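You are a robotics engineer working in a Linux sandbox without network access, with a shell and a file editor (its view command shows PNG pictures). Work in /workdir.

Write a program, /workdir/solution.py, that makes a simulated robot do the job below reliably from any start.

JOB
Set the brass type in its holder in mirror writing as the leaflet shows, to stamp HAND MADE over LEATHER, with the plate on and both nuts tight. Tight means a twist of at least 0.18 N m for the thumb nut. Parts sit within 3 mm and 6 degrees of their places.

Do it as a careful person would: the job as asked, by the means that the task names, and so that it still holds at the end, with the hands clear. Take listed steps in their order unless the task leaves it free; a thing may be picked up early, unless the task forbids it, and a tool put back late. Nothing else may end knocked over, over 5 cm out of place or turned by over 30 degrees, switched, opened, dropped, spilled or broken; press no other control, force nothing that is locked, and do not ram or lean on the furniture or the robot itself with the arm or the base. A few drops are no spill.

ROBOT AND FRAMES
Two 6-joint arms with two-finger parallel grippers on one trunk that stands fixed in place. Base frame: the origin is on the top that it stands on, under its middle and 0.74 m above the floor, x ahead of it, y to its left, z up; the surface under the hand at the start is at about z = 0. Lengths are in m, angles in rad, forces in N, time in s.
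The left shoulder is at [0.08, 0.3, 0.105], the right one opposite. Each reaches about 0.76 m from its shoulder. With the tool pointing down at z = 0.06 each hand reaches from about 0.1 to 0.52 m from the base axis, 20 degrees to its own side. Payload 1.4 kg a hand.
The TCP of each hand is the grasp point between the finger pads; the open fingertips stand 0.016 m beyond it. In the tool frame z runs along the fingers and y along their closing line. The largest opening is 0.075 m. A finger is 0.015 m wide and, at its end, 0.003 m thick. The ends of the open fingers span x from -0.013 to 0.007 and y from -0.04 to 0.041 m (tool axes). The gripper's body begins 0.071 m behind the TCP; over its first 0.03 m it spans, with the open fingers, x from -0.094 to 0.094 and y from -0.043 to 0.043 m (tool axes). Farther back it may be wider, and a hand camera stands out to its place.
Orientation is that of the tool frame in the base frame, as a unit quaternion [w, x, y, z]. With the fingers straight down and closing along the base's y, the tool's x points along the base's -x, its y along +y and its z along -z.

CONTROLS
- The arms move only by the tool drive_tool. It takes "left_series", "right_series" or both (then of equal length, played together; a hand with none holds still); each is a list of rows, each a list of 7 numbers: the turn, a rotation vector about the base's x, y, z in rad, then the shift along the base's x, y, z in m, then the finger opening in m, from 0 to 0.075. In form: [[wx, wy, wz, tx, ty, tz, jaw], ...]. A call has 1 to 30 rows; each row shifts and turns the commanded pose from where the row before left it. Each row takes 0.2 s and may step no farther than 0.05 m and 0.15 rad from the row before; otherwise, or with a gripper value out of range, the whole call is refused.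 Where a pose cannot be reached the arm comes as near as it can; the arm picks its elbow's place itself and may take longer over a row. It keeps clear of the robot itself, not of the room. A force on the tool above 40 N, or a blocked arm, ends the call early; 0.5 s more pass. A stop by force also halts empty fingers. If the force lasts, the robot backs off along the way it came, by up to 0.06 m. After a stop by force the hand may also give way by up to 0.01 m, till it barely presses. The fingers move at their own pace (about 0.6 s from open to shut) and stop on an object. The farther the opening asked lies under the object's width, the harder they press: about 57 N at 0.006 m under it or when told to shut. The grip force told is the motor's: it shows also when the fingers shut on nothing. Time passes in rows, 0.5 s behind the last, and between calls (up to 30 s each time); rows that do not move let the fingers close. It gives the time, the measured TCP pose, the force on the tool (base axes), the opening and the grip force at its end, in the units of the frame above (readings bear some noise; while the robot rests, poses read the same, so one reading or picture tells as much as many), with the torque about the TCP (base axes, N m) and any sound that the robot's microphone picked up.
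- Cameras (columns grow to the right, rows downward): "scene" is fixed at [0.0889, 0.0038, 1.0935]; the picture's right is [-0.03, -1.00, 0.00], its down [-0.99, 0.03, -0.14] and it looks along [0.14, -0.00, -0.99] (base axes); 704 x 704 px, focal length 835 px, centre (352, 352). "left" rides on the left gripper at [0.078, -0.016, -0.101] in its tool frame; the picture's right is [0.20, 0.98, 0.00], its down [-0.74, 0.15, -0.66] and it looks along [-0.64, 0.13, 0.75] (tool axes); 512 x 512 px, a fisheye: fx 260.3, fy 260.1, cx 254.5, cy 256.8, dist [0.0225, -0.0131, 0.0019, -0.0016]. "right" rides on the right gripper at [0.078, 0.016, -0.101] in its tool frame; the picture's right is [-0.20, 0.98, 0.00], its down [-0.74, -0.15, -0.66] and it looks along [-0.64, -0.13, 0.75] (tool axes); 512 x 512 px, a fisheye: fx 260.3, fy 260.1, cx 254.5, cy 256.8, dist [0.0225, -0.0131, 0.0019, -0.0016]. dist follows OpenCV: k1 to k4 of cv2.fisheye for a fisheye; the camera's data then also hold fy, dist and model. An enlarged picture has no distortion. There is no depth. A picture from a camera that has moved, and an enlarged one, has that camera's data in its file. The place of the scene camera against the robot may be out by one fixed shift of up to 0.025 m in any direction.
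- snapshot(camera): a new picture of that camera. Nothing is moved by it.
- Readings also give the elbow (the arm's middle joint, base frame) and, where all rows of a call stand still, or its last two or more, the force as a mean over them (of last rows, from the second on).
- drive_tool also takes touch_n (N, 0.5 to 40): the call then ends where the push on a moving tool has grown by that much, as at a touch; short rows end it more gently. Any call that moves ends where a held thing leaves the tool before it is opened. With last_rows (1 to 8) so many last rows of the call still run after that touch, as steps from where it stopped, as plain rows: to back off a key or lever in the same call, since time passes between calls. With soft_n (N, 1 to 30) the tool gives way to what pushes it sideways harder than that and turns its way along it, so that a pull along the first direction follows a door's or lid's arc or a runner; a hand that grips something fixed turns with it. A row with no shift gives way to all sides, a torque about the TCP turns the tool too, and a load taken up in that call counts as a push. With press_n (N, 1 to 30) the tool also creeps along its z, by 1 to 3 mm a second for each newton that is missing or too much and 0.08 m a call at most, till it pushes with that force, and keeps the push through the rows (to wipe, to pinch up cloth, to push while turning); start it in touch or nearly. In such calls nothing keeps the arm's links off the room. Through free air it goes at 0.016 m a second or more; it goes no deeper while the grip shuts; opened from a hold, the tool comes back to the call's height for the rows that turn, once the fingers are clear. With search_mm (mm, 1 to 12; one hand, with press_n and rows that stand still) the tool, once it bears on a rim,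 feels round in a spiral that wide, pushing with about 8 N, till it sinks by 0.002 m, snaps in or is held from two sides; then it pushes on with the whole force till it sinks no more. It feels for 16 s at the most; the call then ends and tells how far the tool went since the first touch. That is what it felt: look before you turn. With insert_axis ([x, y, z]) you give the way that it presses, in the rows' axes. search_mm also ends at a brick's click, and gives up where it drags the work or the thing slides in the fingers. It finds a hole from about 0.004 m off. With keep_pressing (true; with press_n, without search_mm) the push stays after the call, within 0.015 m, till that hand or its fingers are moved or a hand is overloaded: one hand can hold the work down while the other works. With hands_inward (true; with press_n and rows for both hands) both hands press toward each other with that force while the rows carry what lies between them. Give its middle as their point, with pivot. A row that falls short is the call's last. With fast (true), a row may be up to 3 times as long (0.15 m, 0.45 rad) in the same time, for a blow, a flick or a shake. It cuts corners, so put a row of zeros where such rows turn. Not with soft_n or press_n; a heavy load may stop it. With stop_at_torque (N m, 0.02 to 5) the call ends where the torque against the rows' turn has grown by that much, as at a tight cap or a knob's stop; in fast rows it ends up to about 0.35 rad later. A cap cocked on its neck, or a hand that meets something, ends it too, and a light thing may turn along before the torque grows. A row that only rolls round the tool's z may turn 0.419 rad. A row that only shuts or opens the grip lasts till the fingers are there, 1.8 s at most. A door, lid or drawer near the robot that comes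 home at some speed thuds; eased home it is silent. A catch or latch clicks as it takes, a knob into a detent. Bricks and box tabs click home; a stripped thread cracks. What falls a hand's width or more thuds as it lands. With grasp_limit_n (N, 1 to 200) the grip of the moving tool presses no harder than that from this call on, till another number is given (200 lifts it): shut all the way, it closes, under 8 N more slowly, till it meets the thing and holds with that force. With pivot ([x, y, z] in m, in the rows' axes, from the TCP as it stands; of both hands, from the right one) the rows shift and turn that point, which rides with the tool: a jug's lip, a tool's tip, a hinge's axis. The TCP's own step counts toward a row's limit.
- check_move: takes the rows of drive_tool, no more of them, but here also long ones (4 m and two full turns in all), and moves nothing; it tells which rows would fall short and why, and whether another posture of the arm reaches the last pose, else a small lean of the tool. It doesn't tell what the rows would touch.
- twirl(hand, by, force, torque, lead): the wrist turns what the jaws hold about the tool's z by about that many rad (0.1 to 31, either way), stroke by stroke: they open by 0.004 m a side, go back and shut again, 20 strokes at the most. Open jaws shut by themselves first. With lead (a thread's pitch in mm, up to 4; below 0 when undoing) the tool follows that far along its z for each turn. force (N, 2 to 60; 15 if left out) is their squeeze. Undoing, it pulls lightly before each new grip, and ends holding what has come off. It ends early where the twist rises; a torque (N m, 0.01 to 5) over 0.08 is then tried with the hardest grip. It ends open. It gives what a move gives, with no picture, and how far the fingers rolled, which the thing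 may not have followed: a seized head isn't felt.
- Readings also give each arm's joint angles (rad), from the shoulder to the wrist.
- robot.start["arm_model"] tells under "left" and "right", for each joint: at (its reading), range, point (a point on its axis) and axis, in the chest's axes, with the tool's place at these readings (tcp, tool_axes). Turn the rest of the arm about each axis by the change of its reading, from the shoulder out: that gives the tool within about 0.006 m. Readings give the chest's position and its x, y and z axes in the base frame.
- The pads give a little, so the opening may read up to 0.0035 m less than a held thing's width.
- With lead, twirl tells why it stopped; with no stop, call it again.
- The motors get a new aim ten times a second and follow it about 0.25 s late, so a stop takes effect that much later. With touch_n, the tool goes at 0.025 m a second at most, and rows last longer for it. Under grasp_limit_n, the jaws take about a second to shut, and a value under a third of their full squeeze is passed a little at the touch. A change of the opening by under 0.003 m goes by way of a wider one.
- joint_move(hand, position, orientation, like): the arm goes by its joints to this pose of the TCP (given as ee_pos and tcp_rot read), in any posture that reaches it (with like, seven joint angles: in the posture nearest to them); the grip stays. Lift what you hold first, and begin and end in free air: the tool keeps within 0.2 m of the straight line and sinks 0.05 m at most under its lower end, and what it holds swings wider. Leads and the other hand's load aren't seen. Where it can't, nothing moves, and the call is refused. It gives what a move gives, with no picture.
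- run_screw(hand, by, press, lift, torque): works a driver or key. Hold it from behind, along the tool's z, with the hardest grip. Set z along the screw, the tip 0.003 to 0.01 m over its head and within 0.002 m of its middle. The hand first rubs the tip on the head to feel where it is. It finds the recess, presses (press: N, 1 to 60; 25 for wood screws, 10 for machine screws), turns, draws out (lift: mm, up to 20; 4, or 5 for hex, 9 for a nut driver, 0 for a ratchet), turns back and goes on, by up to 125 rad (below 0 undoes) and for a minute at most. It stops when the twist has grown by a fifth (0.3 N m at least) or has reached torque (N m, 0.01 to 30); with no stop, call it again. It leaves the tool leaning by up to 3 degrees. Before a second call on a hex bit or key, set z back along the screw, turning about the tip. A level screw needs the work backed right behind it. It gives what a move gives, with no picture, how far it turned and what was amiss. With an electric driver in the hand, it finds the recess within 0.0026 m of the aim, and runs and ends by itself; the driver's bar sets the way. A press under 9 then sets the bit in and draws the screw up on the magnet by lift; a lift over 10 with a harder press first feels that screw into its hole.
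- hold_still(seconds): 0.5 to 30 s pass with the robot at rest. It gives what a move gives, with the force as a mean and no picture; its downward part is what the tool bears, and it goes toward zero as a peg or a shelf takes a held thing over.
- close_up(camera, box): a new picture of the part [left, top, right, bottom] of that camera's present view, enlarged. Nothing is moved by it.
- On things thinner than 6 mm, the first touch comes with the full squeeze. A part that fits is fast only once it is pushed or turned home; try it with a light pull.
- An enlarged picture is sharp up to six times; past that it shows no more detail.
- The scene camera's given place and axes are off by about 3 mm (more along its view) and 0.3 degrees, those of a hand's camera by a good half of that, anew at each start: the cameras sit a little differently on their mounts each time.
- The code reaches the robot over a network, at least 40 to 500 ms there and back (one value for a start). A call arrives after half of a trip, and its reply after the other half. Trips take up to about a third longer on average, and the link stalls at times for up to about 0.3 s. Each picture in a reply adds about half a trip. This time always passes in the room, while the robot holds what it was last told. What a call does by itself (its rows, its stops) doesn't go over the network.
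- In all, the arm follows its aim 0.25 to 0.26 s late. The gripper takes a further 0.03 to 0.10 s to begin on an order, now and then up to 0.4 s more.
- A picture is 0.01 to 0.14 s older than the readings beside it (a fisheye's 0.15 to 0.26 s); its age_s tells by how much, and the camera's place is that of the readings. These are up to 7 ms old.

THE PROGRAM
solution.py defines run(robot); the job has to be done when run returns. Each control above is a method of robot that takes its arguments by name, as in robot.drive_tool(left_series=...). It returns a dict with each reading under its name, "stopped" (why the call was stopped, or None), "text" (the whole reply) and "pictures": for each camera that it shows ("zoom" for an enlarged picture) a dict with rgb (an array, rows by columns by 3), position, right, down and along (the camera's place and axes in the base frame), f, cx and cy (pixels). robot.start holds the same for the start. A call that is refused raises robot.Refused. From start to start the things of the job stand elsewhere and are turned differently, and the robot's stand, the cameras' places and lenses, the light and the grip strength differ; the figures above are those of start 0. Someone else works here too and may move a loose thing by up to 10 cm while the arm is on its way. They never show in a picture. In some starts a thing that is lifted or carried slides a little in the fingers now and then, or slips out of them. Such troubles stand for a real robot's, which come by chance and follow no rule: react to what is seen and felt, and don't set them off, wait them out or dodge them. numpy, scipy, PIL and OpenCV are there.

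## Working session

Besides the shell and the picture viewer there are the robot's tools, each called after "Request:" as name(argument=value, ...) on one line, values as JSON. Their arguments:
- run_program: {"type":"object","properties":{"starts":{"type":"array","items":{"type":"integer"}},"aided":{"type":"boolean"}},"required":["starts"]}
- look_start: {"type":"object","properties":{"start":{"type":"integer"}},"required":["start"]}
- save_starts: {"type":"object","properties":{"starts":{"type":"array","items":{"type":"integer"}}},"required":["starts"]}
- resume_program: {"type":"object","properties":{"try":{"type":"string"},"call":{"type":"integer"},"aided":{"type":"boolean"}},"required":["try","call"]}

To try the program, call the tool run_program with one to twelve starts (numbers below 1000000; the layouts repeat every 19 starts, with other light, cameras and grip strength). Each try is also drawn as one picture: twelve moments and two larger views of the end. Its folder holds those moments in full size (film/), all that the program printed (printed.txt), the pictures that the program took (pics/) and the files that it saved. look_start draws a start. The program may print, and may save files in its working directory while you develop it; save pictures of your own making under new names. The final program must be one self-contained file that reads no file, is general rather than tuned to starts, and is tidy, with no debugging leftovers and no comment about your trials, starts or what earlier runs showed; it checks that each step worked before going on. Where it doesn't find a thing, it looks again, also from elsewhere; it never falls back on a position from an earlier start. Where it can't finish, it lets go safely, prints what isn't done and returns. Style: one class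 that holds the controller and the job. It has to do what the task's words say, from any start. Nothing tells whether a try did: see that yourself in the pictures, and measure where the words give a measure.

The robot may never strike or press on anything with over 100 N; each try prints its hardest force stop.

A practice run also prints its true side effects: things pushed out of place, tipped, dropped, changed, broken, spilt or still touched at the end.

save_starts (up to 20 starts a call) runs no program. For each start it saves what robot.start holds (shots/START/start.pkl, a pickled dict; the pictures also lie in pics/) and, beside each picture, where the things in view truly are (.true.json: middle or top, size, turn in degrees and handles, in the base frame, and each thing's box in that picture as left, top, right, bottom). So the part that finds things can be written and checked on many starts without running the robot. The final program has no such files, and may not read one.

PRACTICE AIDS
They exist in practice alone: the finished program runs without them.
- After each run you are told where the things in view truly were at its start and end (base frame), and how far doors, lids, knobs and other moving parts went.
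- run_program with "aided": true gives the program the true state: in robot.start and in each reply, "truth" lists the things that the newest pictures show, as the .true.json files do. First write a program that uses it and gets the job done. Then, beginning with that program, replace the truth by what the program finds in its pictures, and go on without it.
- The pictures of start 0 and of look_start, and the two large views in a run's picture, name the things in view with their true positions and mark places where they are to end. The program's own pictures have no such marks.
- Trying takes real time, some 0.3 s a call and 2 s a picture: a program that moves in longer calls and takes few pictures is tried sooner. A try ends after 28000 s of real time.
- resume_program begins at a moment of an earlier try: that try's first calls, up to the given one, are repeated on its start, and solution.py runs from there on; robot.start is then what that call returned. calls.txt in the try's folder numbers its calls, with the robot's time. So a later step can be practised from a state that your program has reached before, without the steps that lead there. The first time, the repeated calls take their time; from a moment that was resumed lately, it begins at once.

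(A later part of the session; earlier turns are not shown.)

```bash
cd /workdir; cat src/i_plan.py src/f_hand.py
```

```text
    # ------------------------------------------------------------ planning

    def seats(self, part):
        """The free seats on the holder that the part may take, as (place, pose)."""
        if part.kind is PLATE_KIND:
            return [(None, PLATE_SEAT), (None, PLATE_SEAT @ HALF_TURN)]
        if part.kind is NUT_KIND:
            return [(stud, seat @ pose(R)) for stud, seat in NUT_SEATS.items() if stud not in self.nuts_on
                    for R in headings(np.eye(3), 360, 30)]
        turns = [np.eye(4)] + [HALF_TURN] * (part.letter in SAME_HALF_TURNED)
        free = [pocket for pocket, letter in POCKETS.items() if pocket not in self.filled and part.letter in (letter, None)]
        return [(pocket, PIECE_SEATS[pocket] @ T) for pocket in free[:3] for T in turns]

    def stages(self, part):
        """The ways of putting the part down: the plate on its bars, others at the freest spot of each zone of the table."""
        kind = part.kind
        if kind is PLATE_KIND:
            poses = [self.slab @ PLATE_ON_BARS @ T for T in (np.eye(4), HALF_TURN)]
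            return [Record(pose=T, rest=0, floor=T[2, 3] - PLATE_THICKNESS, cost=0.0) for T in poses]
        local = box_corners(np.arange(-0.32, 0.321, 0.01), np.arange(-0.23, 0.1, 0.01), (0,))
        cells = apply(self.slab, local)
        cells[:, 2] = floor_under(self.slab, cells)
        things = [s for s in self.solids(part) if distance([s], apply(self.slab, (0, 0, -0.006))) > 0]
        room = stacked(things + placed(self.slab, BARS))
        free = np.minimum(gaps(room, cells + 0.011 * UP), abs(beyond(self.slab, SLAB_HALF, cells)) + 0.012)
        worth = np.minimum(free, 0.06) - 0.05 * np.linalg.norm(cells - self.holder[:3, 3], axis=1)
        worth += self.unrest * 0.02 * self.random.random(len(cells))
        zones = (local[:, 0] + 0.325) // 0.13 * 2 + (local[:, 1] > -SLAB_HALF[1])
        best = [np.argmax(np.where(zones == zone, worth, -1)) for zone in np.unique(zones)]
        radius = np.linalg.norm(kind.corners[:, :2], axis=1).max()
        return [Record(pose=resting(kind.corners, R, cells[k], cells[k, 2]), rest=rest, floor=cells[k, 2],
                       cost=0.5 * np.linalg.norm(cells[k] - part.pose[:3, 3]) + 0.01 / min(free[k], 0.06))
                for k in best if free[k] > radius + 0.02
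                for rest, base in enumerate(kind.rests[:3]) for R in headings(base, 360, 30)]

    def strain(self, arm, T, opening, room):
        """How near to its limits and to obstacles the arm comes on its way down to T; infinite if too near."""
        low = readings_for(arm, T)
        if leeway(low) < 0.07 or leeway(high := readings_for(arm, shift(z=HOVER) @ T)) < 0.07:
            return np.inf
        own, gap = min(elbow_room(arm, low), elbow_room(arm, high)), np.inf
        if own < -0.016 or any(name == arm.name and own < least + 0.004 and np.linalg.norm(q - low) < 0.6
                               for name, q, least in self.barred):
            return np.inf
        for q in (low, 0.7 * low + 0.3 * high, high):
            if (gap := min(gap, self.clearance(arm, q, opening, room))) < 0.0005:
                return np.inf
        failed = sum(math.exp(-8 * ((q - high) ** 2).sum()) for other, q in self.shunned if other == arm.name)
        return 0.04 / min(leeway(low), leeway(high)) + 0.0006 / gap + 40 * max(0.0, 0.035 - own) \
            + 2.5 * failed + self.unrest * self.random.random()

    def shuts_freely(self, arm, T, grip, room):
        """Whether the fingers can shut at the pose T without catching anything but the part."""
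        q = readings_for(arm, T)
        return all(self.clearance(arm, q, opening, room) > 0 for opening in np.linspace(grip.width - 0.009, grip.opening, 4)[:-1])

    @staticmethod
    def detour(arm, T):
        """The cost of getting to the tool pose T from where the arm is."""
        return 0.4 * arm.parked + 0.06 * abs(readings_for(arm, T) - arm.q).sum()

    def best_target(self, task, arm, grip, moves):
        """The cheapest place for a part in this grip: its seat, or a stage from which fewer moves seat it."""
        best, kind = Record(cost=np.inf), task.part.kind
        if moves == 1:
            for place, seat in self.seats(task.part):
                R = seat[:3, :3] @ grip.pose[:3, :3]
                if abs(R[2, 1]) < 0.2 and kind.leans[0] < math.atan2(-R[2, 0], -R[2, 2]) < kind.leans[1]:
                    T = self.holder @ shift(z=max(kind.release, 0.003) + 2 * task.slack) @ seat @ grip.pose
                    cost = max(self.strain(arm, T, grip.width + more, task.room) for more in (-0.002, 0.008))
                    best = Record(cost=cost, place=place, seat=seat, tool=T) if cost < best.cost else best
            return best
        for stage in task.stages:
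            known = task.costs.get(key := (id(stage), moves - 1), moves - 2)
            if stage.rest and moves == 2 or 1 + stage.cost + known >= best.cost:
                continue
            for T in settings_down(kind, stage, grip.pose):
                cost = 1 + stage.cost + 2 * angle(T[:3, 2], stage.pose[:3, 2]) ** 2
                if cost + known < best.cost:
                    cost += self.strain(arm, T @ grip.pose, grip.width + GAP, task.room)
                if cost + known < best.cost:
                    if key not in task.costs:
                        task.costs[key] = known = self.best_grip(task, stage.pose, kind.grips[stage.rest], moves - 1).cost
                    if cost + known < best.cost:
                        best = Record(cost=cost + known, stage=stage, pose=T, seat=None, tool=T @ grip.pose)
        return best

    def best_grip(self, task, T, grips, moves, to_beat=None):
        """The cheapest grip on the part at the pose T from which that many moves seat it.

        With a plan to beat this is the first move, and the way from where the arms are counts too.
        """
        best = to_beat or Record(cost=np.inf)
        for grip, arm in itertools.product(sorted(grips, key=lambda grip: grip.cost), self.arms):
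            key, cost = (id(grip.plain), arm.name, moves), grip.cost
            if cost + task.costs.get(key, moves - 1) >= best.cost:
                continue
            cost += self.strain(arm, T @ grip.approach, grip.opening, task.room)
            cost += self.detour(arm, T @ grip.approach) if to_beat else 0
            if cost + moves - 1 < best.cost and (not to_beat or self.shuts_freely(arm, T @ grip.approach, grip, task.room)):
                if key not in task.costs:
                    task.costs[key] = self.best_target(task, arm, grip.plain, moves).cost
                if cost + task.costs[key] < best.cost:
                    best = Record(cost=cost + task.costs[key], part=task.part, arm=arm, grip=grip, moves=moves)
        return best

    def task_for(self, part, moves, slack=0.0):
        """What planning needs to know about one part; slack is how far the fingers may brush what is there."""
        return Record(part=part, room=self.obstacles(without=part) + np.float32((0, 0, 0, slack)), slack=slack,
                      costs={}, stages=self.stages(part) if moves > 1 else [])

    def plan_moves(self, parts, slack):
        """The part that is the easiest to seat, with the arm and the grip for its first move; or None."""
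        best = Record(cost=np.inf)
        parts = sorted(parts, key=lambda part: min(apart(part.pose, true_tool(arm, arm.q)) + arm.parked for arm in self.arms))
        for cramped, moves in itertools.product((False, True), (1, 2, 3, 4)):
            for part in (part for part in parts if moves > 1 or not part.askew):
                grips = grips_on(part.kind, part.pose[:3, :3])
                grips = cramped_grips(grips, part.pose[2, :3]) if cramped else grips
                before, best = best, self.best_grip(self.task_for(part, moves, slack), part.pose, grips, moves, best)
                if moves > 1 and best is not before:
                    break
            if best.cost < 2.5 + (1.5 + 2 * self.unrest) * moves:
                break
        return best if best.cost < np.inf else None

    def plan_grab(self, parts, slack):
        """The easiest way of just getting hold of one of the parts, so as to set it down in the open; or None."""
        best = Record(cost=np.inf)
        for leans in ((0.0,), (0.3, -0.3, 0.55, -0.55)):
            for part in parts:
                room = self.task_for(part, 1, slack).room
                for grip, arm in itertools.product(grabs_on(part, leans), self.arms):
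                    if grip.cost < best.cost:
                        T = part.pose @ grip.pose
                        cost = grip.cost + self.strain(arm, T, grip.opening, room)
                        if cost < best.cost and (cost := cost + self.detour(arm, T)) < best.cost \
                                and self.shuts_freely(arm, T, grip, room):
                            best = Record(cost=cost, part=part, arm=arm, grip=grip, moves=0)
            if best.cost < np.inf:
                return best
        return None

    def plan(self, parts, slack=0.0):
        """What to take next, and how: first what lies askew, last what cannot be seated from where it lies; or None."""
        small = [part for part in parts if part.kind is not PLATE_KIND]
        plates = [part for part in parts if part.kind is PLATE_KIND]
        for planner, among, more in ((self.plan_grab, [part for part in small if part.askew], 0.001),
                                     (self.plan_moves, [part for part in small if not part.askew] + plates, 0.0),
                                     (self.plan_moves, plates, 0.003),
                                     (self.plan_grab, [part for part in small if part.seen_close], 0.002)):
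            for _ in range(10):
                if (plan := planner(among, slack + more)) is None:
                    break
                if self.allowed(plan.arm, plan.part.pose @ plan.grip.approach, plan.grip.opening):
                    return plan
        return None

    def open_place_for(self, arm):
        """Where a part can be let go of just as it was taken up, but for its heading; or None."""
        held, best = arm.held, Record(cost=np.inf)
        task, taken = self.task_for(held.part, 2), held.taken_at @ held.pose
        for stage in task.stages:
            T = resting(held.part.kind.corners, stage.pose[:3, :3] @ taken[:3, :3], stage.pose[:3, 3], stage.floor)
            T = shift(z=max(0.002, stage.floor + 0.011 - apply(T @ inv(held.pose), PAD)[2])) @ T
            if not stage.rest and stage.cost < best.cost:
                cost = stage.cost + self.strain(arm, T @ inv(held.pose), arm.width + 2 * GAP, task.room)
                best = Record(cost=cost, stage=stage, pose=T, seat=None, tool=T @ inv(held.pose)) if cost < best.cost else best
        return best if best.cost < np.inf else None

    def nearest_target(self, arm, first):
        """The place for the held part from which the fewest moves, but at least that many, seat it; or None."""
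        grip = Record(pose=inv(arm.held.pose), width=arm.held.width)
        for moves, slack in itertools.product(range(first, 5), (0, 0.0015)):
            best = self.best_target(self.task_for(arm.held.part, moves, slack), arm, grip, moves)
            if best.cost < np.inf:
                return best
        return None

    def target_for(self, arm):
        """Where the held part goes next. An unread piece, or a plate that has been dropped, is first put down."""
        held, part = arm.held, arm.held.part
        first = 2 if part.askew or part.kind is PIECE_KIND and part.letter is None else 1
        for _ in range(10):
            target = self.open_place_for(arm) if held.blind else self.nearest_target(arm, first)
            if target is None and not held.blind and part.kind is not PLATE_KIND:
                target = self.open_place_for(arm)
            if target is None:
                break
            if self.allowed(arm, target.tool, arm.width + GAP):
                return target
        raise Trouble(f"there is no place for a {part.kind.name} as it is held")

    def stroke_round(self, stud):
        """The arm that can turn farthest round a stud, and its tool's poses on the holder for one such stroke."""
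        room, strokes = self.obstacles(), []
        poses = [NUT_SEATS[stud] @ pose(rz(-a)) @ NUT_GRIP for a in np.arange(0, 4 * np.pi, STROKE_STEP)]
        for arm in self.arms:
            runs = itertools.groupby(poses, lambda T: self.strain(arm, self.holder @ T, NUT_OPENING, room) < np.inf
                                     and elbow_room(arm, readings_for(arm, self.holder @ T)) > 0.012)
            strokes += [(arm, list(run)[1:-1]) for free, run in runs if free]
        arm, stroke = max(strokes, key=lambda s: len(s[1]) * (1.3 - 0.3 * s[0].parked), default=(None, []))
        note("stroke", arm and arm.name, len(stroke))
        if len(stroke) < 7:
            raise Trouble("a nut is out of reach")
        return arm, stroke
# ---------------------------------------------------------------- the hand and its grips

WIDE_OPEN, FINGERTIP = 0.075, 0.0158
PAD = np.array([0.0, 0.0, 0.0115])      # the middle of what the fingertips pinch, in the tool's frame
FRICTION = np.array([0.002, 0.003, 0.002, 0.003, 0.003, 0.003])     # how far each joint trails its command
HOVER = 0.045                           # from how high the hand comes down on a place
LOOKOUT = 0.033                         # at what height it stops on the way, to look
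GAP = 0.011                             # how much wider than a part the fingers open
PITCHES = np.radians([-29, -24, -13, 0, 7, 14, 21, 29, 37, 44, 51])         # above zero the camera's side is lowered

# One finger, shut; the rest of the hand as balls (x, y, z, radius).
FINGER = np.array([(x, y, FINGERTIP - h) for h in (0, 0.005, 0.01, 0.016, 0.024, 0.033, 0.044, 0.056)
                   for x in np.linspace(-0.005 - 0.9 * h, 0.007, 3 + int(h / 0.008))
                   for y in (0, np.interp(h, (0, 0.028, 0.065), (0.0023, 0.007, 0.022)))])
FINGER_SOLID = hull(FINGER)
PALM = np.array([(x, y, -0.066, 0.017) for x in np.linspace(-0.095, 0, 5) for y in (-0.032, 0, 0.032)]
                + [(0.08, y, -0.105, 0.03) for y in (-0.008, 0.008)] + [(0.04, 0, -0.1, 0.025)]
                + [(-0.044, 0, z, 0.04) for z in (-0.11, -0.14, -0.17)])
FLOOR = np.array([[0.0, 0.0, 1.0, 0.0]])
POLE = [cylinder(0.05, (0, 0.048)), cylinder(0.036, (0, 0.11)), box((-0.35, 0.022), (-0.025, 0.025), (0.1, 0.8))]
ARM_BASES = {side: [cylinder(0.036, (0, 0.145), (0.06, 0.3 * side))] for side in SIDE.values()}
BODY = stacked(POLE + [s for solids in ARM_BASES.values() for s in solids])
# What the robot keeps apart, as balls: the hand with its camera's lead, and the shoulder with the upper arm.
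WHOLE_HAND = np.r_[PALM * (1, 1.25, 1, 1) + (0, 0, 0, 0.004), [(0.04, y, -0.22, 0.045) for y in (-0.02, 0.02)]]
UPPER_ARM = np.r_[[(0, 0, 0, 0.044)], np.linspace((-0.029, 0, 0.037, 0.056), (0.048, 0, 0.218, 0.056), 8)]
ROOMY = 0.045       # with that much elbow room there is no need to ask the robot


def finger_solids(tool, opening):
    return [(FINGER_SOLID * [1, s, 1, 1]) @ inv(tool @ shift(y=s * opening / 2)) for s in (1, -1)]


def arm_balls(arm, q, opening):
    """The hand and forearm in the world, as middles and radii."""
    places, tool = joint_frames(arm.side, q + joint_error(q, arm.error))
    finger = FINGER + [0, opening / 2, 0]
    points = np.r_[apply(tool, np.r_[finger, finger * [1, -1, 1], PALM[:, :3]]), np.linspace(places[2], places[3], 6)]
    return apply(inv(arm.from_world), points), np.r_[np.zeros(2 * len(finger)), PALM[:, 3], [0.045] * 6]


def elbow_room(arm, q):
    """About how far the hand is from where the robot would hold it back from its own arm or its body."""
    places, tool = joint_frames(arm.side, q)
    hand, radii = apply(tool, np.r_[WHOLE_HAND[:, :3], [PAD]]), np.r_[WHOLE_HAND[:, 3], 0.015]
    upper_arm = apply(pose(rz(q[0]) @ ry(q[1]), places[1]), UPPER_ARM[:, :3])
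    own_arm = (np.linalg.norm(hand[:, None] - upper_arm, axis=2) - UPPER_ARM[:, 3]).min(1)
    forearm = gaps(BODY, np.linspace(places[2], places[3], 6)).min() - 0.025
    return min((np.minimum(gaps(BODY, hand), own_arm) - radii).min(), forearm)


def arm_solids(arm):
    """The links of an arm where it stands."""
    places, tool = joint_frames(arm.side, arm.q)
    cube = box_corners(*[(-0.04, 0.04)] * 3)
    links = [hull(np.r_[a + cube, b + cube]) for a, b in zip(places[1:4], places[2:5])]
    return links + placed(tool, [box((-0.11, 0.11), (-0.06, 0.06), (-0.2, 0.02))])


def grips_on(kind, R):
    """The tool's poses, in the part's frame, for taking a part that rests with the turn R."""
    grips, up = [], R[2]
    lowest = (kind.corners @ up).min() + kind.floor_gap
    for axis, width, pinch, doubt in kind.holds:
        for y, pitch in itertools.product((axis, -axis), PITCHES) if abs(axis @ up) < 0.6 else ():
            z = -unit(up - y * (y @ up))
            tool = np.c_[np.cross(y, z), y, z] @ ry(-pitch)
            T = pose(tool, pinch - tool @ PAD)
            tip = apply(T, box_corners((-0.005, 0.007), (-width / 2, width / 2), (FINGERTIP,)))
            T[:3, 3] -= z * max(0, lowest - (tip @ up).min())
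            grips.append(Record(pose=T, approach=T, width=width, opening=width + GAP, blind=False,
                                cost=doubt + 0.5 * (pitch - kind.best_pitch) ** 2))
            grips[-1].plain = grips[-1]
    return grips


def cramped_grips(grips, up):
    """The grips made off the middle, higher or askew; the closing fingers then square the part up."""
    found = []
    for grip, aside, higher, skew, lean in itertools.product(grips, (0, 0.004, -0.004), (0, 0.003),
                                                             (0, 0.3, -0.3), (0, 0.28, -0.28)):
        level = np.cross(grip.pose[:3, 1], up)
        T = shift(*aside * level + higher * up) @ grip.pose
        pad = shift(*apply(T, PAD))
        found.append(changed(grip, pose=T, approach=pad @ pose(turn(skew * up) @ turn(lean * level)) @ inv(pad) @ T,
                             opening=grip.opening + 0.008 * (abs(skew) + abs(lean)),
                             cost=grip.cost + 60 * (abs(aside) + higher) + abs(skew) + 1.5 * abs(lean)))
    return found


def grabs_on(part, leans):
    """Grips across a part that lies any way, the best first; how it then sits in the fingers is not known."""
    corners, grabs = part.kind.corners @ part.pose[:3, :3].T, []
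    axes = [part.pose[:3, :3] @ axis for axis, _, _, _ in part.kind.holds]
    narrowest = min(headings(np.eye(3), 180, 2), key=lambda R: np.ptp(corners @ R[:, 1]))
    width, to_part = min(width for _, width, _, _ in part.kind.holds), pose(part.pose[:3, :3].T)
    for heading, lean in itertools.product(headings(narrowest, 360, 15), leans):
        R = heading @ rx(lean)
        across = corners @ R[:, 1]
        cost = 1.5 * math.acos(min(1, abs(axes @ R[:, 1]).max())) + 20 * np.ptp(across) + abs(lean)
        for pitch, aside, higher in itertools.product(PITCHES[1:-1:2], (0, 0.004, -0.004),
                                                      np.arange(-0.002, (corners @ R[:, 2]).max(), 0.003)):
            tool = R @ ry(-pitch) @ DOWN
            T = to_part @ pose(tool, R @ (aside, (across.min() + across.max()) / 2, higher) - tool @ PAD)
            grabs.append(Record(pose=T, approach=T, width=width, blind=True, opening=np.ptp(across) + GAP,
                                cost=cost + 70 * (abs(aside) + higher) + 0.5 * (pitch - 0.1) ** 2))
    return sorted(grabs, key=lambda grab: grab.cost)


def settings_down(kind, stage, grip):
    """The part's poses for letting go at a stage: level, or tipped so far that the hand need not lean too much."""
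    tool = stage.pose[:3, :3] @ grip[:3, :3]
    if abs(tool[2, 1]) > 0.25:
        return []
    pitch = math.atan2(-tool[2, 0], -tool[2, 2])
    most = kind.tips[2] if stage.rest else abs(grip[:2, 1]) @ kind.tips[:2]
    tips = {pitch - min(max(pitch, low), high) for low, high in np.radians([(-20, 40), (-27, 44), (-33, 47)])}
    return [resting(kind.corners, turn(tool[:, 1] * tip) @ stage.pose[:3, :3], stage.pose[:3, 3], stage.floor)
            for tip in tips if abs(tip) < most]


def kind_of(name, shape, corners, fit, rests, spans, holds, **more):
    """A kind of part. Each hold is a closing line, the width along it, the point to pinch and a cost."""
    low, high = corners.min(0), corners.max(0)
    kind = Record(name=name, shape=shape, corners=corners, fit=fit, rests=rests, box=box(*zip(low, high)),
                  templates=None,
                  turns=[headings(R, span, 10) for R, span in zip(rests, spans)],
                  cloud=box_corners(*[np.linspace(a, b, 2 + int((b - a) / 0.014)) for a, b in zip(low, high)]),
                  holds=[(np.array(axis, float), width, np.array(pinch), cost) for axis, width, pinch, cost in holds],
                  **more)
    kind.grips = [grips_on(kind, R) for R in rests]
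    return kind


# Heights over a part's seat: at entry it first meets the holder, it is pushed toward release, and within inside it is on.
# Tipped by up to tips (upright about its x or y, or lying), it falls back. The hand seats it at a pitch within leans.
PIECE_KIND = kind_of("piece", PIECES[None], PIECE_CORNERS, fit_piece, PIECE_RESTS, (180, 360, 360, 180),
                     [((0, 1, 0), 0.0159, (0, 0, 0.0065), 0), ((1, 0, 0), 0.0159, (0, 0, 0.0055), 0.1),
                      ((0, 0, 1), 0.0253, (0, 0, 0), 0.3)],
                     tumbles=[swing(UP, z) @ R for z in directions(180) for R in headings(np.eye(3), 180, 15)], least_score=0.55,
                     floor_gap=0.0025, best_pitch=0.2, tips=(0.5, 0.39, 0.45), leans=(-0.3, 0.56),
                     entry=POCKET_DEPTH, inside=(-0.006, 0.0028), release=0.003)
NUT_KIND = kind_of("nut", NUT, NUT_CORNERS, fit_nut, NUT_RESTS, (10, 180),
                   [((*xy, 0), 2 * NUT_RADIUS, (0, 0, 0), 0) for xy in ring(1, 12)[:6]]
                   + [((0, 0, 1), 2 * NUT_HALF, (0, 0, 0), 0.3)],
                   tumbles=[swing(UP, z) for z in directions(400)[:200]], least_score=0.62,
                   floor_gap=0.003, best_pitch=0.0, tips=(0.7, 0.7, 0), leans=(-0.08, 0.08),
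                   entry=0.009, inside=(0.0025, 0.0072), release=0.0005)
PLATE_KIND = kind_of("plate", PLATE, box_corners((-0.138, 0.138), (-0.0292, 0.0292), (-PLATE_THICKNESS, 0)),
                     fit_plate, [np.eye(3)], (180,),
                     [((0, 1, 0), width, (x, 0, -0.002), 8 * abs(x) + cost) for x in (0, -0.03, 0.03)
                      for width, cost in ((2 * PLATE_HALF[1], 0), (0.0157, 0.3))],
                     least_score=0.55, floor_gap=-0.002, best_pitch=0.05, tips=(0.05, 0.05, 0), leans=(-0.45, 0.56),
                     entry=0.0175, inside=(-0.003, 0.0095), release=0.004)


def shape_of(part):
    return PIECES[part.letter] if part.kind is PIECE_KIND else part.kind.shape


# A piece is eased into its pocket by one corner. Each step: how far toward that corner along x and y and
# how high over the seat (mm), and how far it leans that way along x and y (rad).
EASING = np.array([(-1, -2, 13, 0.06, 0.11), (-2, -3.5, 13, 0.12, 0.22), (-2, -3.5, 10, 0.12, 0.22),
                   (-2, -3.5, 6.5, 0.12, 0.22), (0, -3.5, 6.5, 0.12, 0.22), (2, -3.5, 6, 0.12, 0.22),
                   (4, -3.5, 5.5, 0.12, 0.22), (4, -3.5, 5.5, 0.12, 0.22), (2, -2, 5, 0.06, 0.22),
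                   (1, 0, 4.5, 0.03, 0.22), (1, 2, 4.5, 0, 0.22), (1, 4, 4.5, 0, 0.22), (1, 5, 4, 0, 0.22),
                   (0.5, 4, 3, 0, 0.15), (0.5, 3, 2, 0, 0.07), (0, 2, 0, 0, 0), (0, 0, -2, 0, 0)]) * (1e-3, 1e-3, 1e-3, 1, 1)


def eased(seat, corner, x, y, z, lean_x, lean_y):
    """A piece's pose on the holder at one step of EASING toward the corner (the signs of x and y)."""
    foot = shift(*seat[:3, 3]) @ shift(z=PIECE_BOTTOM)
    R = rx(-lean_y * corner[1]) @ ry(lean_x * corner[0])
    return foot @ pose(R, (x * corner[0], y * corner[1], z)) @ inv(foot) @ seat


# The seats on the holder.
PLATE_SEAT = shift(z=PLATE_THICKNESS)
NUT_SEATS = {stud: shift(*stud, PLATE_SEAT[2, 3] + NUT_HALF) for stud in STUDS}
PIECE_SEATS = {pocket: shift(*pocket, -POCKET_DEPTH - PIECE_BOTTOM) for pocket in POCKETS}
NUT_GRIP = pose(DOWN, PAD + 0.0015 * UP)        # the tool over a nut's seat while it turns the nut
NUT_OPENING = 2 * NUT_RADIUS + 0.014
STROKE_STEP = 0.135
FIRM, ENOUGH = 0.42, 0.29       # the twist to tighten to, and the one that will do if the work turns along first
HALF_TURN = pose(rz(np.pi))
SAME_HALF_TURNED = ("H", "N", "*")
PATIENCE = 24       # so many steps in a row may bring the job no further
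```

```bash
cd /workdir; cat src/g_motion.py
```

```text
class Trouble(Exception):
    """A step has not worked; the table has to be looked over again."""


class TypeSetter:
    """Sets the type, puts the plate on and tightens the nuts.

    The world is the scene camera's frame. Each arm is calibrated against it with its own camera,
    and every grip and insertion is aimed from a fresh picture of that camera.
    """

    def __init__(self, robot):
        self.robot = robot
        self.arms = [Record(name=name, side=side, error=np.zeros(len(ERROR_SPREAD)), from_world=np.eye(4),
                            lead=np.zeros(6), jaw=WIDE_OPEN, held=None, parked=False, calibrated=False,
                            lens=view_of(robot.start["pictures"][name])) for name, side in SIDE.items()]
        self.take_readings(robot.start)
        for arm in self.arms:
            arm.aim, arm.mount = arm.q, inv(true_tool(arm, arm.q)) @ arm.lens.read
        self.slab = self.leaflet = self.holder = self.plate = None
        self.scene_shift = np.eye(4)
        self.parts = []             # the loose pieces and nuts
        self.doubted = []           # the places where a part was not found from close by
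        self.lost = []              # the places near which a part has been lost since the last search
        self.likely = None          # how likely a missing part is at each place of the table
        self.holder_sure = False    # whether the holder was found when it was last looked for
        self.type_checked = True    # whether the holder has been looked over since its type may have been upset
        self.filled = set()         # the pockets that hold their piece
        self.plate_on = False
        self.nuts_on = {}           # for each stud with a nut, whether that is tight
        self.shunned = []           # the arms and postures with which a step has failed
        self.barred = []            # those that the robot does not allow, with their elbow room
        self.unrest = 0.0           # grows while the job comes no further, so that plans vary
        self.last_trouble = None
        self.random = np.random.default_rng(0)

    # ------------------------------------------------------------ moving

    def take_readings(self, reply):
        for arm in self.arms:
            R = Rotation.from_quat(np.roll(reply[arm.name + "_tcp_rot"], -1)).as_matrix()
            arm.q = joint_angles(arm.side, pose(R, reply[arm.name + "_ee_pos"]))
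            arm.width, arm.torque = reply[arm.name + "_grip_width"], np.array(reply[arm.name + "_torque"])
        return reply

    def rows_for(self, arm, path, rest=1):
        """The rows that take the arm from its aim through the path, leading each joint by its friction."""
        poses = [joint_frames(arm.side, arm.aim + arm.lead)[1]]
        for q in path:
            arm.lead, arm.aim = np.clip(arm.lead + 1.5 * (q - arm.aim), -FRICTION, FRICTION), q
            poses.append(joint_frames(arm.side, q + arm.lead)[1])
        poses += poses[-1:] * rest
        return [np.r_[turn_of(B[:3, :3] @ A[:3, :3].T), B[:3, 3] - A[:3, 3], arm.jaw].tolist()
                for A, B in zip(poses, poses[1:])]

    def follow(self, arm, path, rest=1, **options):
        """Drives along a path of joint readings; tells whether it came to the end without a stop."""
        rows, arm.parked = self.rows_for(arm, path, rest), False
        for first in range(0, len(rows), 30):
            reply = self.take_readings(self.robot.drive_tool(**{arm.name + "_series": rows[first:first + 30]}, **options))
            if arm.held and arm.jaw == 0 and arm.width < arm.held.width - 0.007:
                note("slip", said(reply), true_tool(arm, arm.q)[:3, 3].round(3))
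                self.lose(arm.held.part, true_tool(arm, arm.q)[:3, 3])
                opening, arm.held, arm.aim = arm.held.width + 0.008, None, arm.q
                self.grip(arm, min(opening, WIDE_OPEN))
                raise Trouble("a part slipped out of the fingers")
            if reply["stopped"]:
                note("stopped", reply["stopped"], reply[arm.name + "_contact_force"])
                arm.aim = arm.q
                return False
        return True

    def move(self, arm, T, step=0.012, **options):
        """Takes the tool straight to the pose T."""
        start = true_tool(arm, arm.aim)
        way = twist_of(inv(start) @ T)
        n = math.ceil(max(np.linalg.norm(way[:3]) / step, np.linalg.norm(way[3:]) / 0.1, 1))
        first, last = readings_for(arm, start) - arm.aim, readings_for(arm, T)
        path = [readings_for(arm, start @ twist(way * k / n)) - first * (1 - k / n) for k in range(1, n)]
        return self.follow(arm, [*path, last], **options)

    @staticmethod
    def descent(arm, T, height):
        """The joint readings on a way down to that height over T that ends with each joint moving one set way.

        So the joints' friction leaves the same offset each time, and a measured miss can be aimed off.
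        """
        heights = np.linspace(HOVER - 0.008, height, 2 + int((HOVER - 0.008 - height) / 0.011))
        top, *path = [readings_for(arm, shift(z=z) @ T) for z in (HOVER, *heights)]
        way = np.where(top - path[0] > -0.002, 1, -1)
        return [path[0] + way * np.maximum(abs(top - path[0]), 0.014), *path]

    def hover(self, arm, T, opening=None):
        """Brings the hand over the pose T, to where it can look."""
        top, *path = self.descent(arm, T, LOOKOUT)
        self.travel(arm, top, opening, path)
        arm.aim = arm.q

    def come_down(self, arm, T, height=0.0):
        """Draws straight up from close by and comes down anew, to that height over the pose T."""
        path, here = self.descent(arm, T, height), true_tool(arm, arm.aim)
        rise = max(0.0, T[2, 3] + LOOKOUT - here[2, 3])
        up = [readings_for(arm, shift(z=z) @ here) for z in np.linspace(0, rise, 1 + int(rise / 0.01))[1:]]
        if not self.follow(arm, up + self.joint_path(arm, [[arm.aim, *up][-1], path[0]]) + path[1:]):
            raise Trouble("the hand was stopped on its way down")

    def home_in(self, arm, T):
        """Makes up for what the hand lacks of the pose T, if that is much; gives the twist that is still lacking."""
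        for _ in range(2):
            if apart(true_tool(arm, arm.q), T) > 0.0028:
                note("home in", (twist_of(inv(T) @ true_tool(arm, arm.q)) * MMDEG).round(1))
                arm.aim = arm.q
                self.move(arm, T, step=0.003)
        return twist_of(inv(true_tool(arm, arm.q)) @ T)

    def lift(self, arm, height, step=0.012):
        if not self.move(arm, shift(z=height) @ true_tool(arm, arm.aim), step):
            raise Trouble("the hand was stopped as it rose")

    def grip(self, arm, opening, force=200):
        arm.jaw = opening
        self.follow(arm, [], rest=2, grasp_limit_n=force)

    @staticmethod
    def joint_path(arm, corners):
        """Joint readings from corner to corner, in steps that a row can take."""
        path = []
        for a, b in zip(corners, corners[1:]):
            poses = [joint_frames(arm.side, q)[1] for q in np.linspace(a, b, 7)]
            steps = np.array([twist_of(inv(A) @ B) for A, B in zip(poses, poses[1:])]).reshape(-1, 2, 3)
            n = math.ceil(6 * (np.linalg.norm(steps, axis=2) / (0.033, 0.125)).max())
            path += list(np.linspace(a, b, n + 1)[1:])
        return path

    @staticmethod
    def raised(arm, q, rise, pull):
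        """The joint readings with the tool higher, and drawn by up to pull toward the middle of the arm's reach."""
        tool = joint_frames(arm.side, q)[1]
        out = tool[:2, 3] - (0.06, 0.3 * arm.side)
        T = shift(*unit(out) * np.clip(0.25 - np.linalg.norm(out), -pull, pull), rise) @ tool
        return np.clip(joint_angles(arm.side, T), *EASY_REACH)

    def held_back(self, arm, path):
        """The last step of a path at which the robot would hold the arm back to keep it off itself, or -1."""
        steps = np.unique(np.linspace(0, len(path) - 1, 30).round().astype(int))
        rows = self.rows_for(changed(arm, aim=arm.q), [path[k] for k in steps], rest=0)
        listed = re.search(r"fall short: row ([\d, ]+)", self.robot.check_move(**{arm.name + "_series": rows})["text"])
        note("check", arm.name, len(path), listed and listed[1])
        return steps[int(listed[1].split(",")[-1]) - 1] if listed else -1

    def allowed(self, arm, T, opening):
        """Whether the robot lets the hand come down to the pose T; if not, such postures are barred."""
        low, high = readings_for(arm, T), readings_for(arm, shift(z=HOVER) @ T)
        room = min(elbow_room(arm, low), elbow_room(arm, high))
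        if room > ROOMY:
            return True
        outside = self.raised(arm, high, 0.02, 0.08)
        path = [*np.linspace(arm.q, outside, 12), *np.linspace(outside, high, 6)[1:], (low + high) / 2, low,
                low + 0.04 * (low - outside)]
        if self.held_back(changed(arm, jaw=opening), path) < len(path) - 4:
            return True
        self.barred.append((arm.name, low, room))
        return False

    def way_to(self, arm, goal):
        """The path to the joint readings goal that keeps best clear of everything."""
        room, start = self.obstacles(arm), arm.q
        width, wide_berth = arm.width if arm.held else max(arm.jaw, arm.width), 0.022 if arm.calibrated else 0.04
        at_start, at_goal = (self.clearance(arm, q, width, room, arm.held) for q in (start, goal))

        def way(rise, pull, via=()):
            over = [self.raised(arm, q, rise, pull) for q in (start, goal)] if rise else []
            path = self.joint_path(arm, [start, *over[:1], *via, *over[1:], goal]) or [goal]
            free = np.array([self.clearance(arm, q, width, room, arm.held) for q in
                             np.r_[path, (np.r_[[start], path][:-1] + path) / 2]])
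            own = np.array([elbow_room(arm, q) for q in path])
            return Record(path=path, least=free.min(), plain=own.min() > ROOMY and not via,
                          cost=100 * (np.maximum(wide_berth - np.r_[free, own], 0) ** 2).sum() + 0.2 * rise + 0.001 * len(path))

        ways = [way(*over) for over in ((0, 0), (0.035, 0), (0.015, 0.08), (0.07, 0.04), (0.12, 0.1))]
        good, bearable = min(wide_berth / 2, at_start - 0.003, at_goal - 0.003), min(0.0, at_start) - 0.002
        for least in [max(good, bearable)] * 60 + [bearable] * 15:
            if (best := min(ways, key=lambda way: way.cost)).least > least:
                note("travel", arm.name, len(best.path), "least %.3f" % best.least, len(ways))
                if best.plain or self.held_back(arm, best.path) < min(2, len(best.path) - 1):
                    return best.path
                best.cost, best.least = np.inf, -np.inf
            via = np.clip((start + goal) / 2 + self.random.normal(0, 0.4, 6), *EASY_REACH)
            ways.append(way(self.random.choice((0, 0.015, 0.05)), self.random.choice((0, 0.08)), [via]))
        raise Trouble("there is no free way for the hand")

    def travel(self, arm, goal, opening=None, onward=()):
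        """Goes to the joint readings goal, and on through more of them."""
        arm.aim, arm.jaw = arm.q, arm.jaw if opening is None else opening
        if not self.follow(arm, [*self.way_to(arm, goal), *onward]) \
                or apart(true_tool(arm, arm.q), true_tool(arm, arm.aim)) > 0.02:
            raise Trouble("the hand did not get where it was sent")

    @staticmethod
    def parking(arm):
        heading = 1.8 * arm.side
        place = (0.06 + 0.37 * math.cos(heading), 0.3 * arm.side + 0.37 * math.sin(heading), 0.12)
        return joint_angles(arm.side, pose(rz(heading) @ ry(-0.3) @ DOWN, place))

    def swing_aside(self):
        """Takes both arms from where they start out to the sides."""
        paths = [self.joint_path(arm, [arm.q, self.parking(arm)]) for arm in self.arms]
        count = max(map(len, paths))
        self.take_readings(self.robot.drive_tool(**{arm.name + "_series": self.rows_for(arm, path, count - len(path))
                                                    for arm, path in zip(self.arms, paths)}))
        for arm in self.arms:
            arm.parked = True

    def park(self, but=None):
        """Takes the arms, but for that one, out to the sides."""
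        for arm in self.arms:
            if arm is not but and not arm.parked:
                self.travel(arm, self.parking(arm))
                arm.parked = True

    # ------------------------------------------------------------ what is in the way

    def mounted(self, plate=True):
        """The solids of what has been put on the holder, in its frame."""
        solids = [s for pocket in self.filled for s in placed(PIECE_SEATS[pocket], PIECES[None].solids)]
        solids += placed(PLATE_SEAT, [PLATE_KIND.box]) * (plate and self.plate_on)
        return solids + [s for stud in self.nuts_on for s in placed(NUT_SEATS[stud], [cylinder(NUT_RADIUS, (-0.005, 0.01))])]

    def by_holder(self, T):
        return self.holder is not None and bool(beyond(self.holder, HOLDER_HALF, T[:3, 3]) < 0.03)

    def stands(self):
        """The solids of the arms' bases and of the pole between them."""
        bases = [s for arm in self.arms for s in placed(inv(arm.from_world), ARM_BASES[arm.side])]
        return bases + placed(shift(*np.mean([arm.error[BASE_ERROR][:2] for arm in self.arms], axis=0)), POLE)

    def solids(self, without=None):
        """All that stands on the table, apart from the arms and that part."""
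        loose = [part for part in self.parts + [self.plate] * (not self.plate_on) if part and part is not without]
        solids = self.stands() + placed(self.slab, SLAB.solids) + placed(self.leaflet, LEAFLET.solids)
        solids += placed(self.holder, HOLDER.solids + self.mounted()) if self.holder is not None else []
        return solids + [s for part in loose for s in placed(part.pose, PLATE.solids if part is self.plate else [part.kind.box])]

    def obstacles(self, arm=None, without=None):
        without = arm.held.part if arm and arm.held else without
        return stacked([FLOOR] + self.solids(without) + placed(self.slab, BARS))

    @staticmethod
    def clearance(arm, q, opening, room, held=None):
        """How far the arm, and what it holds, is from the nearest obstacle."""
        points, radii = arm_balls(arm, q, opening)
        least = (gaps(room, points) - radii).min()
        if held:
            least = min(least, gaps(room, apply(true_tool(arm, q) @ held.pose, held.part.kind.cloud)).min())
        return float(least)
```

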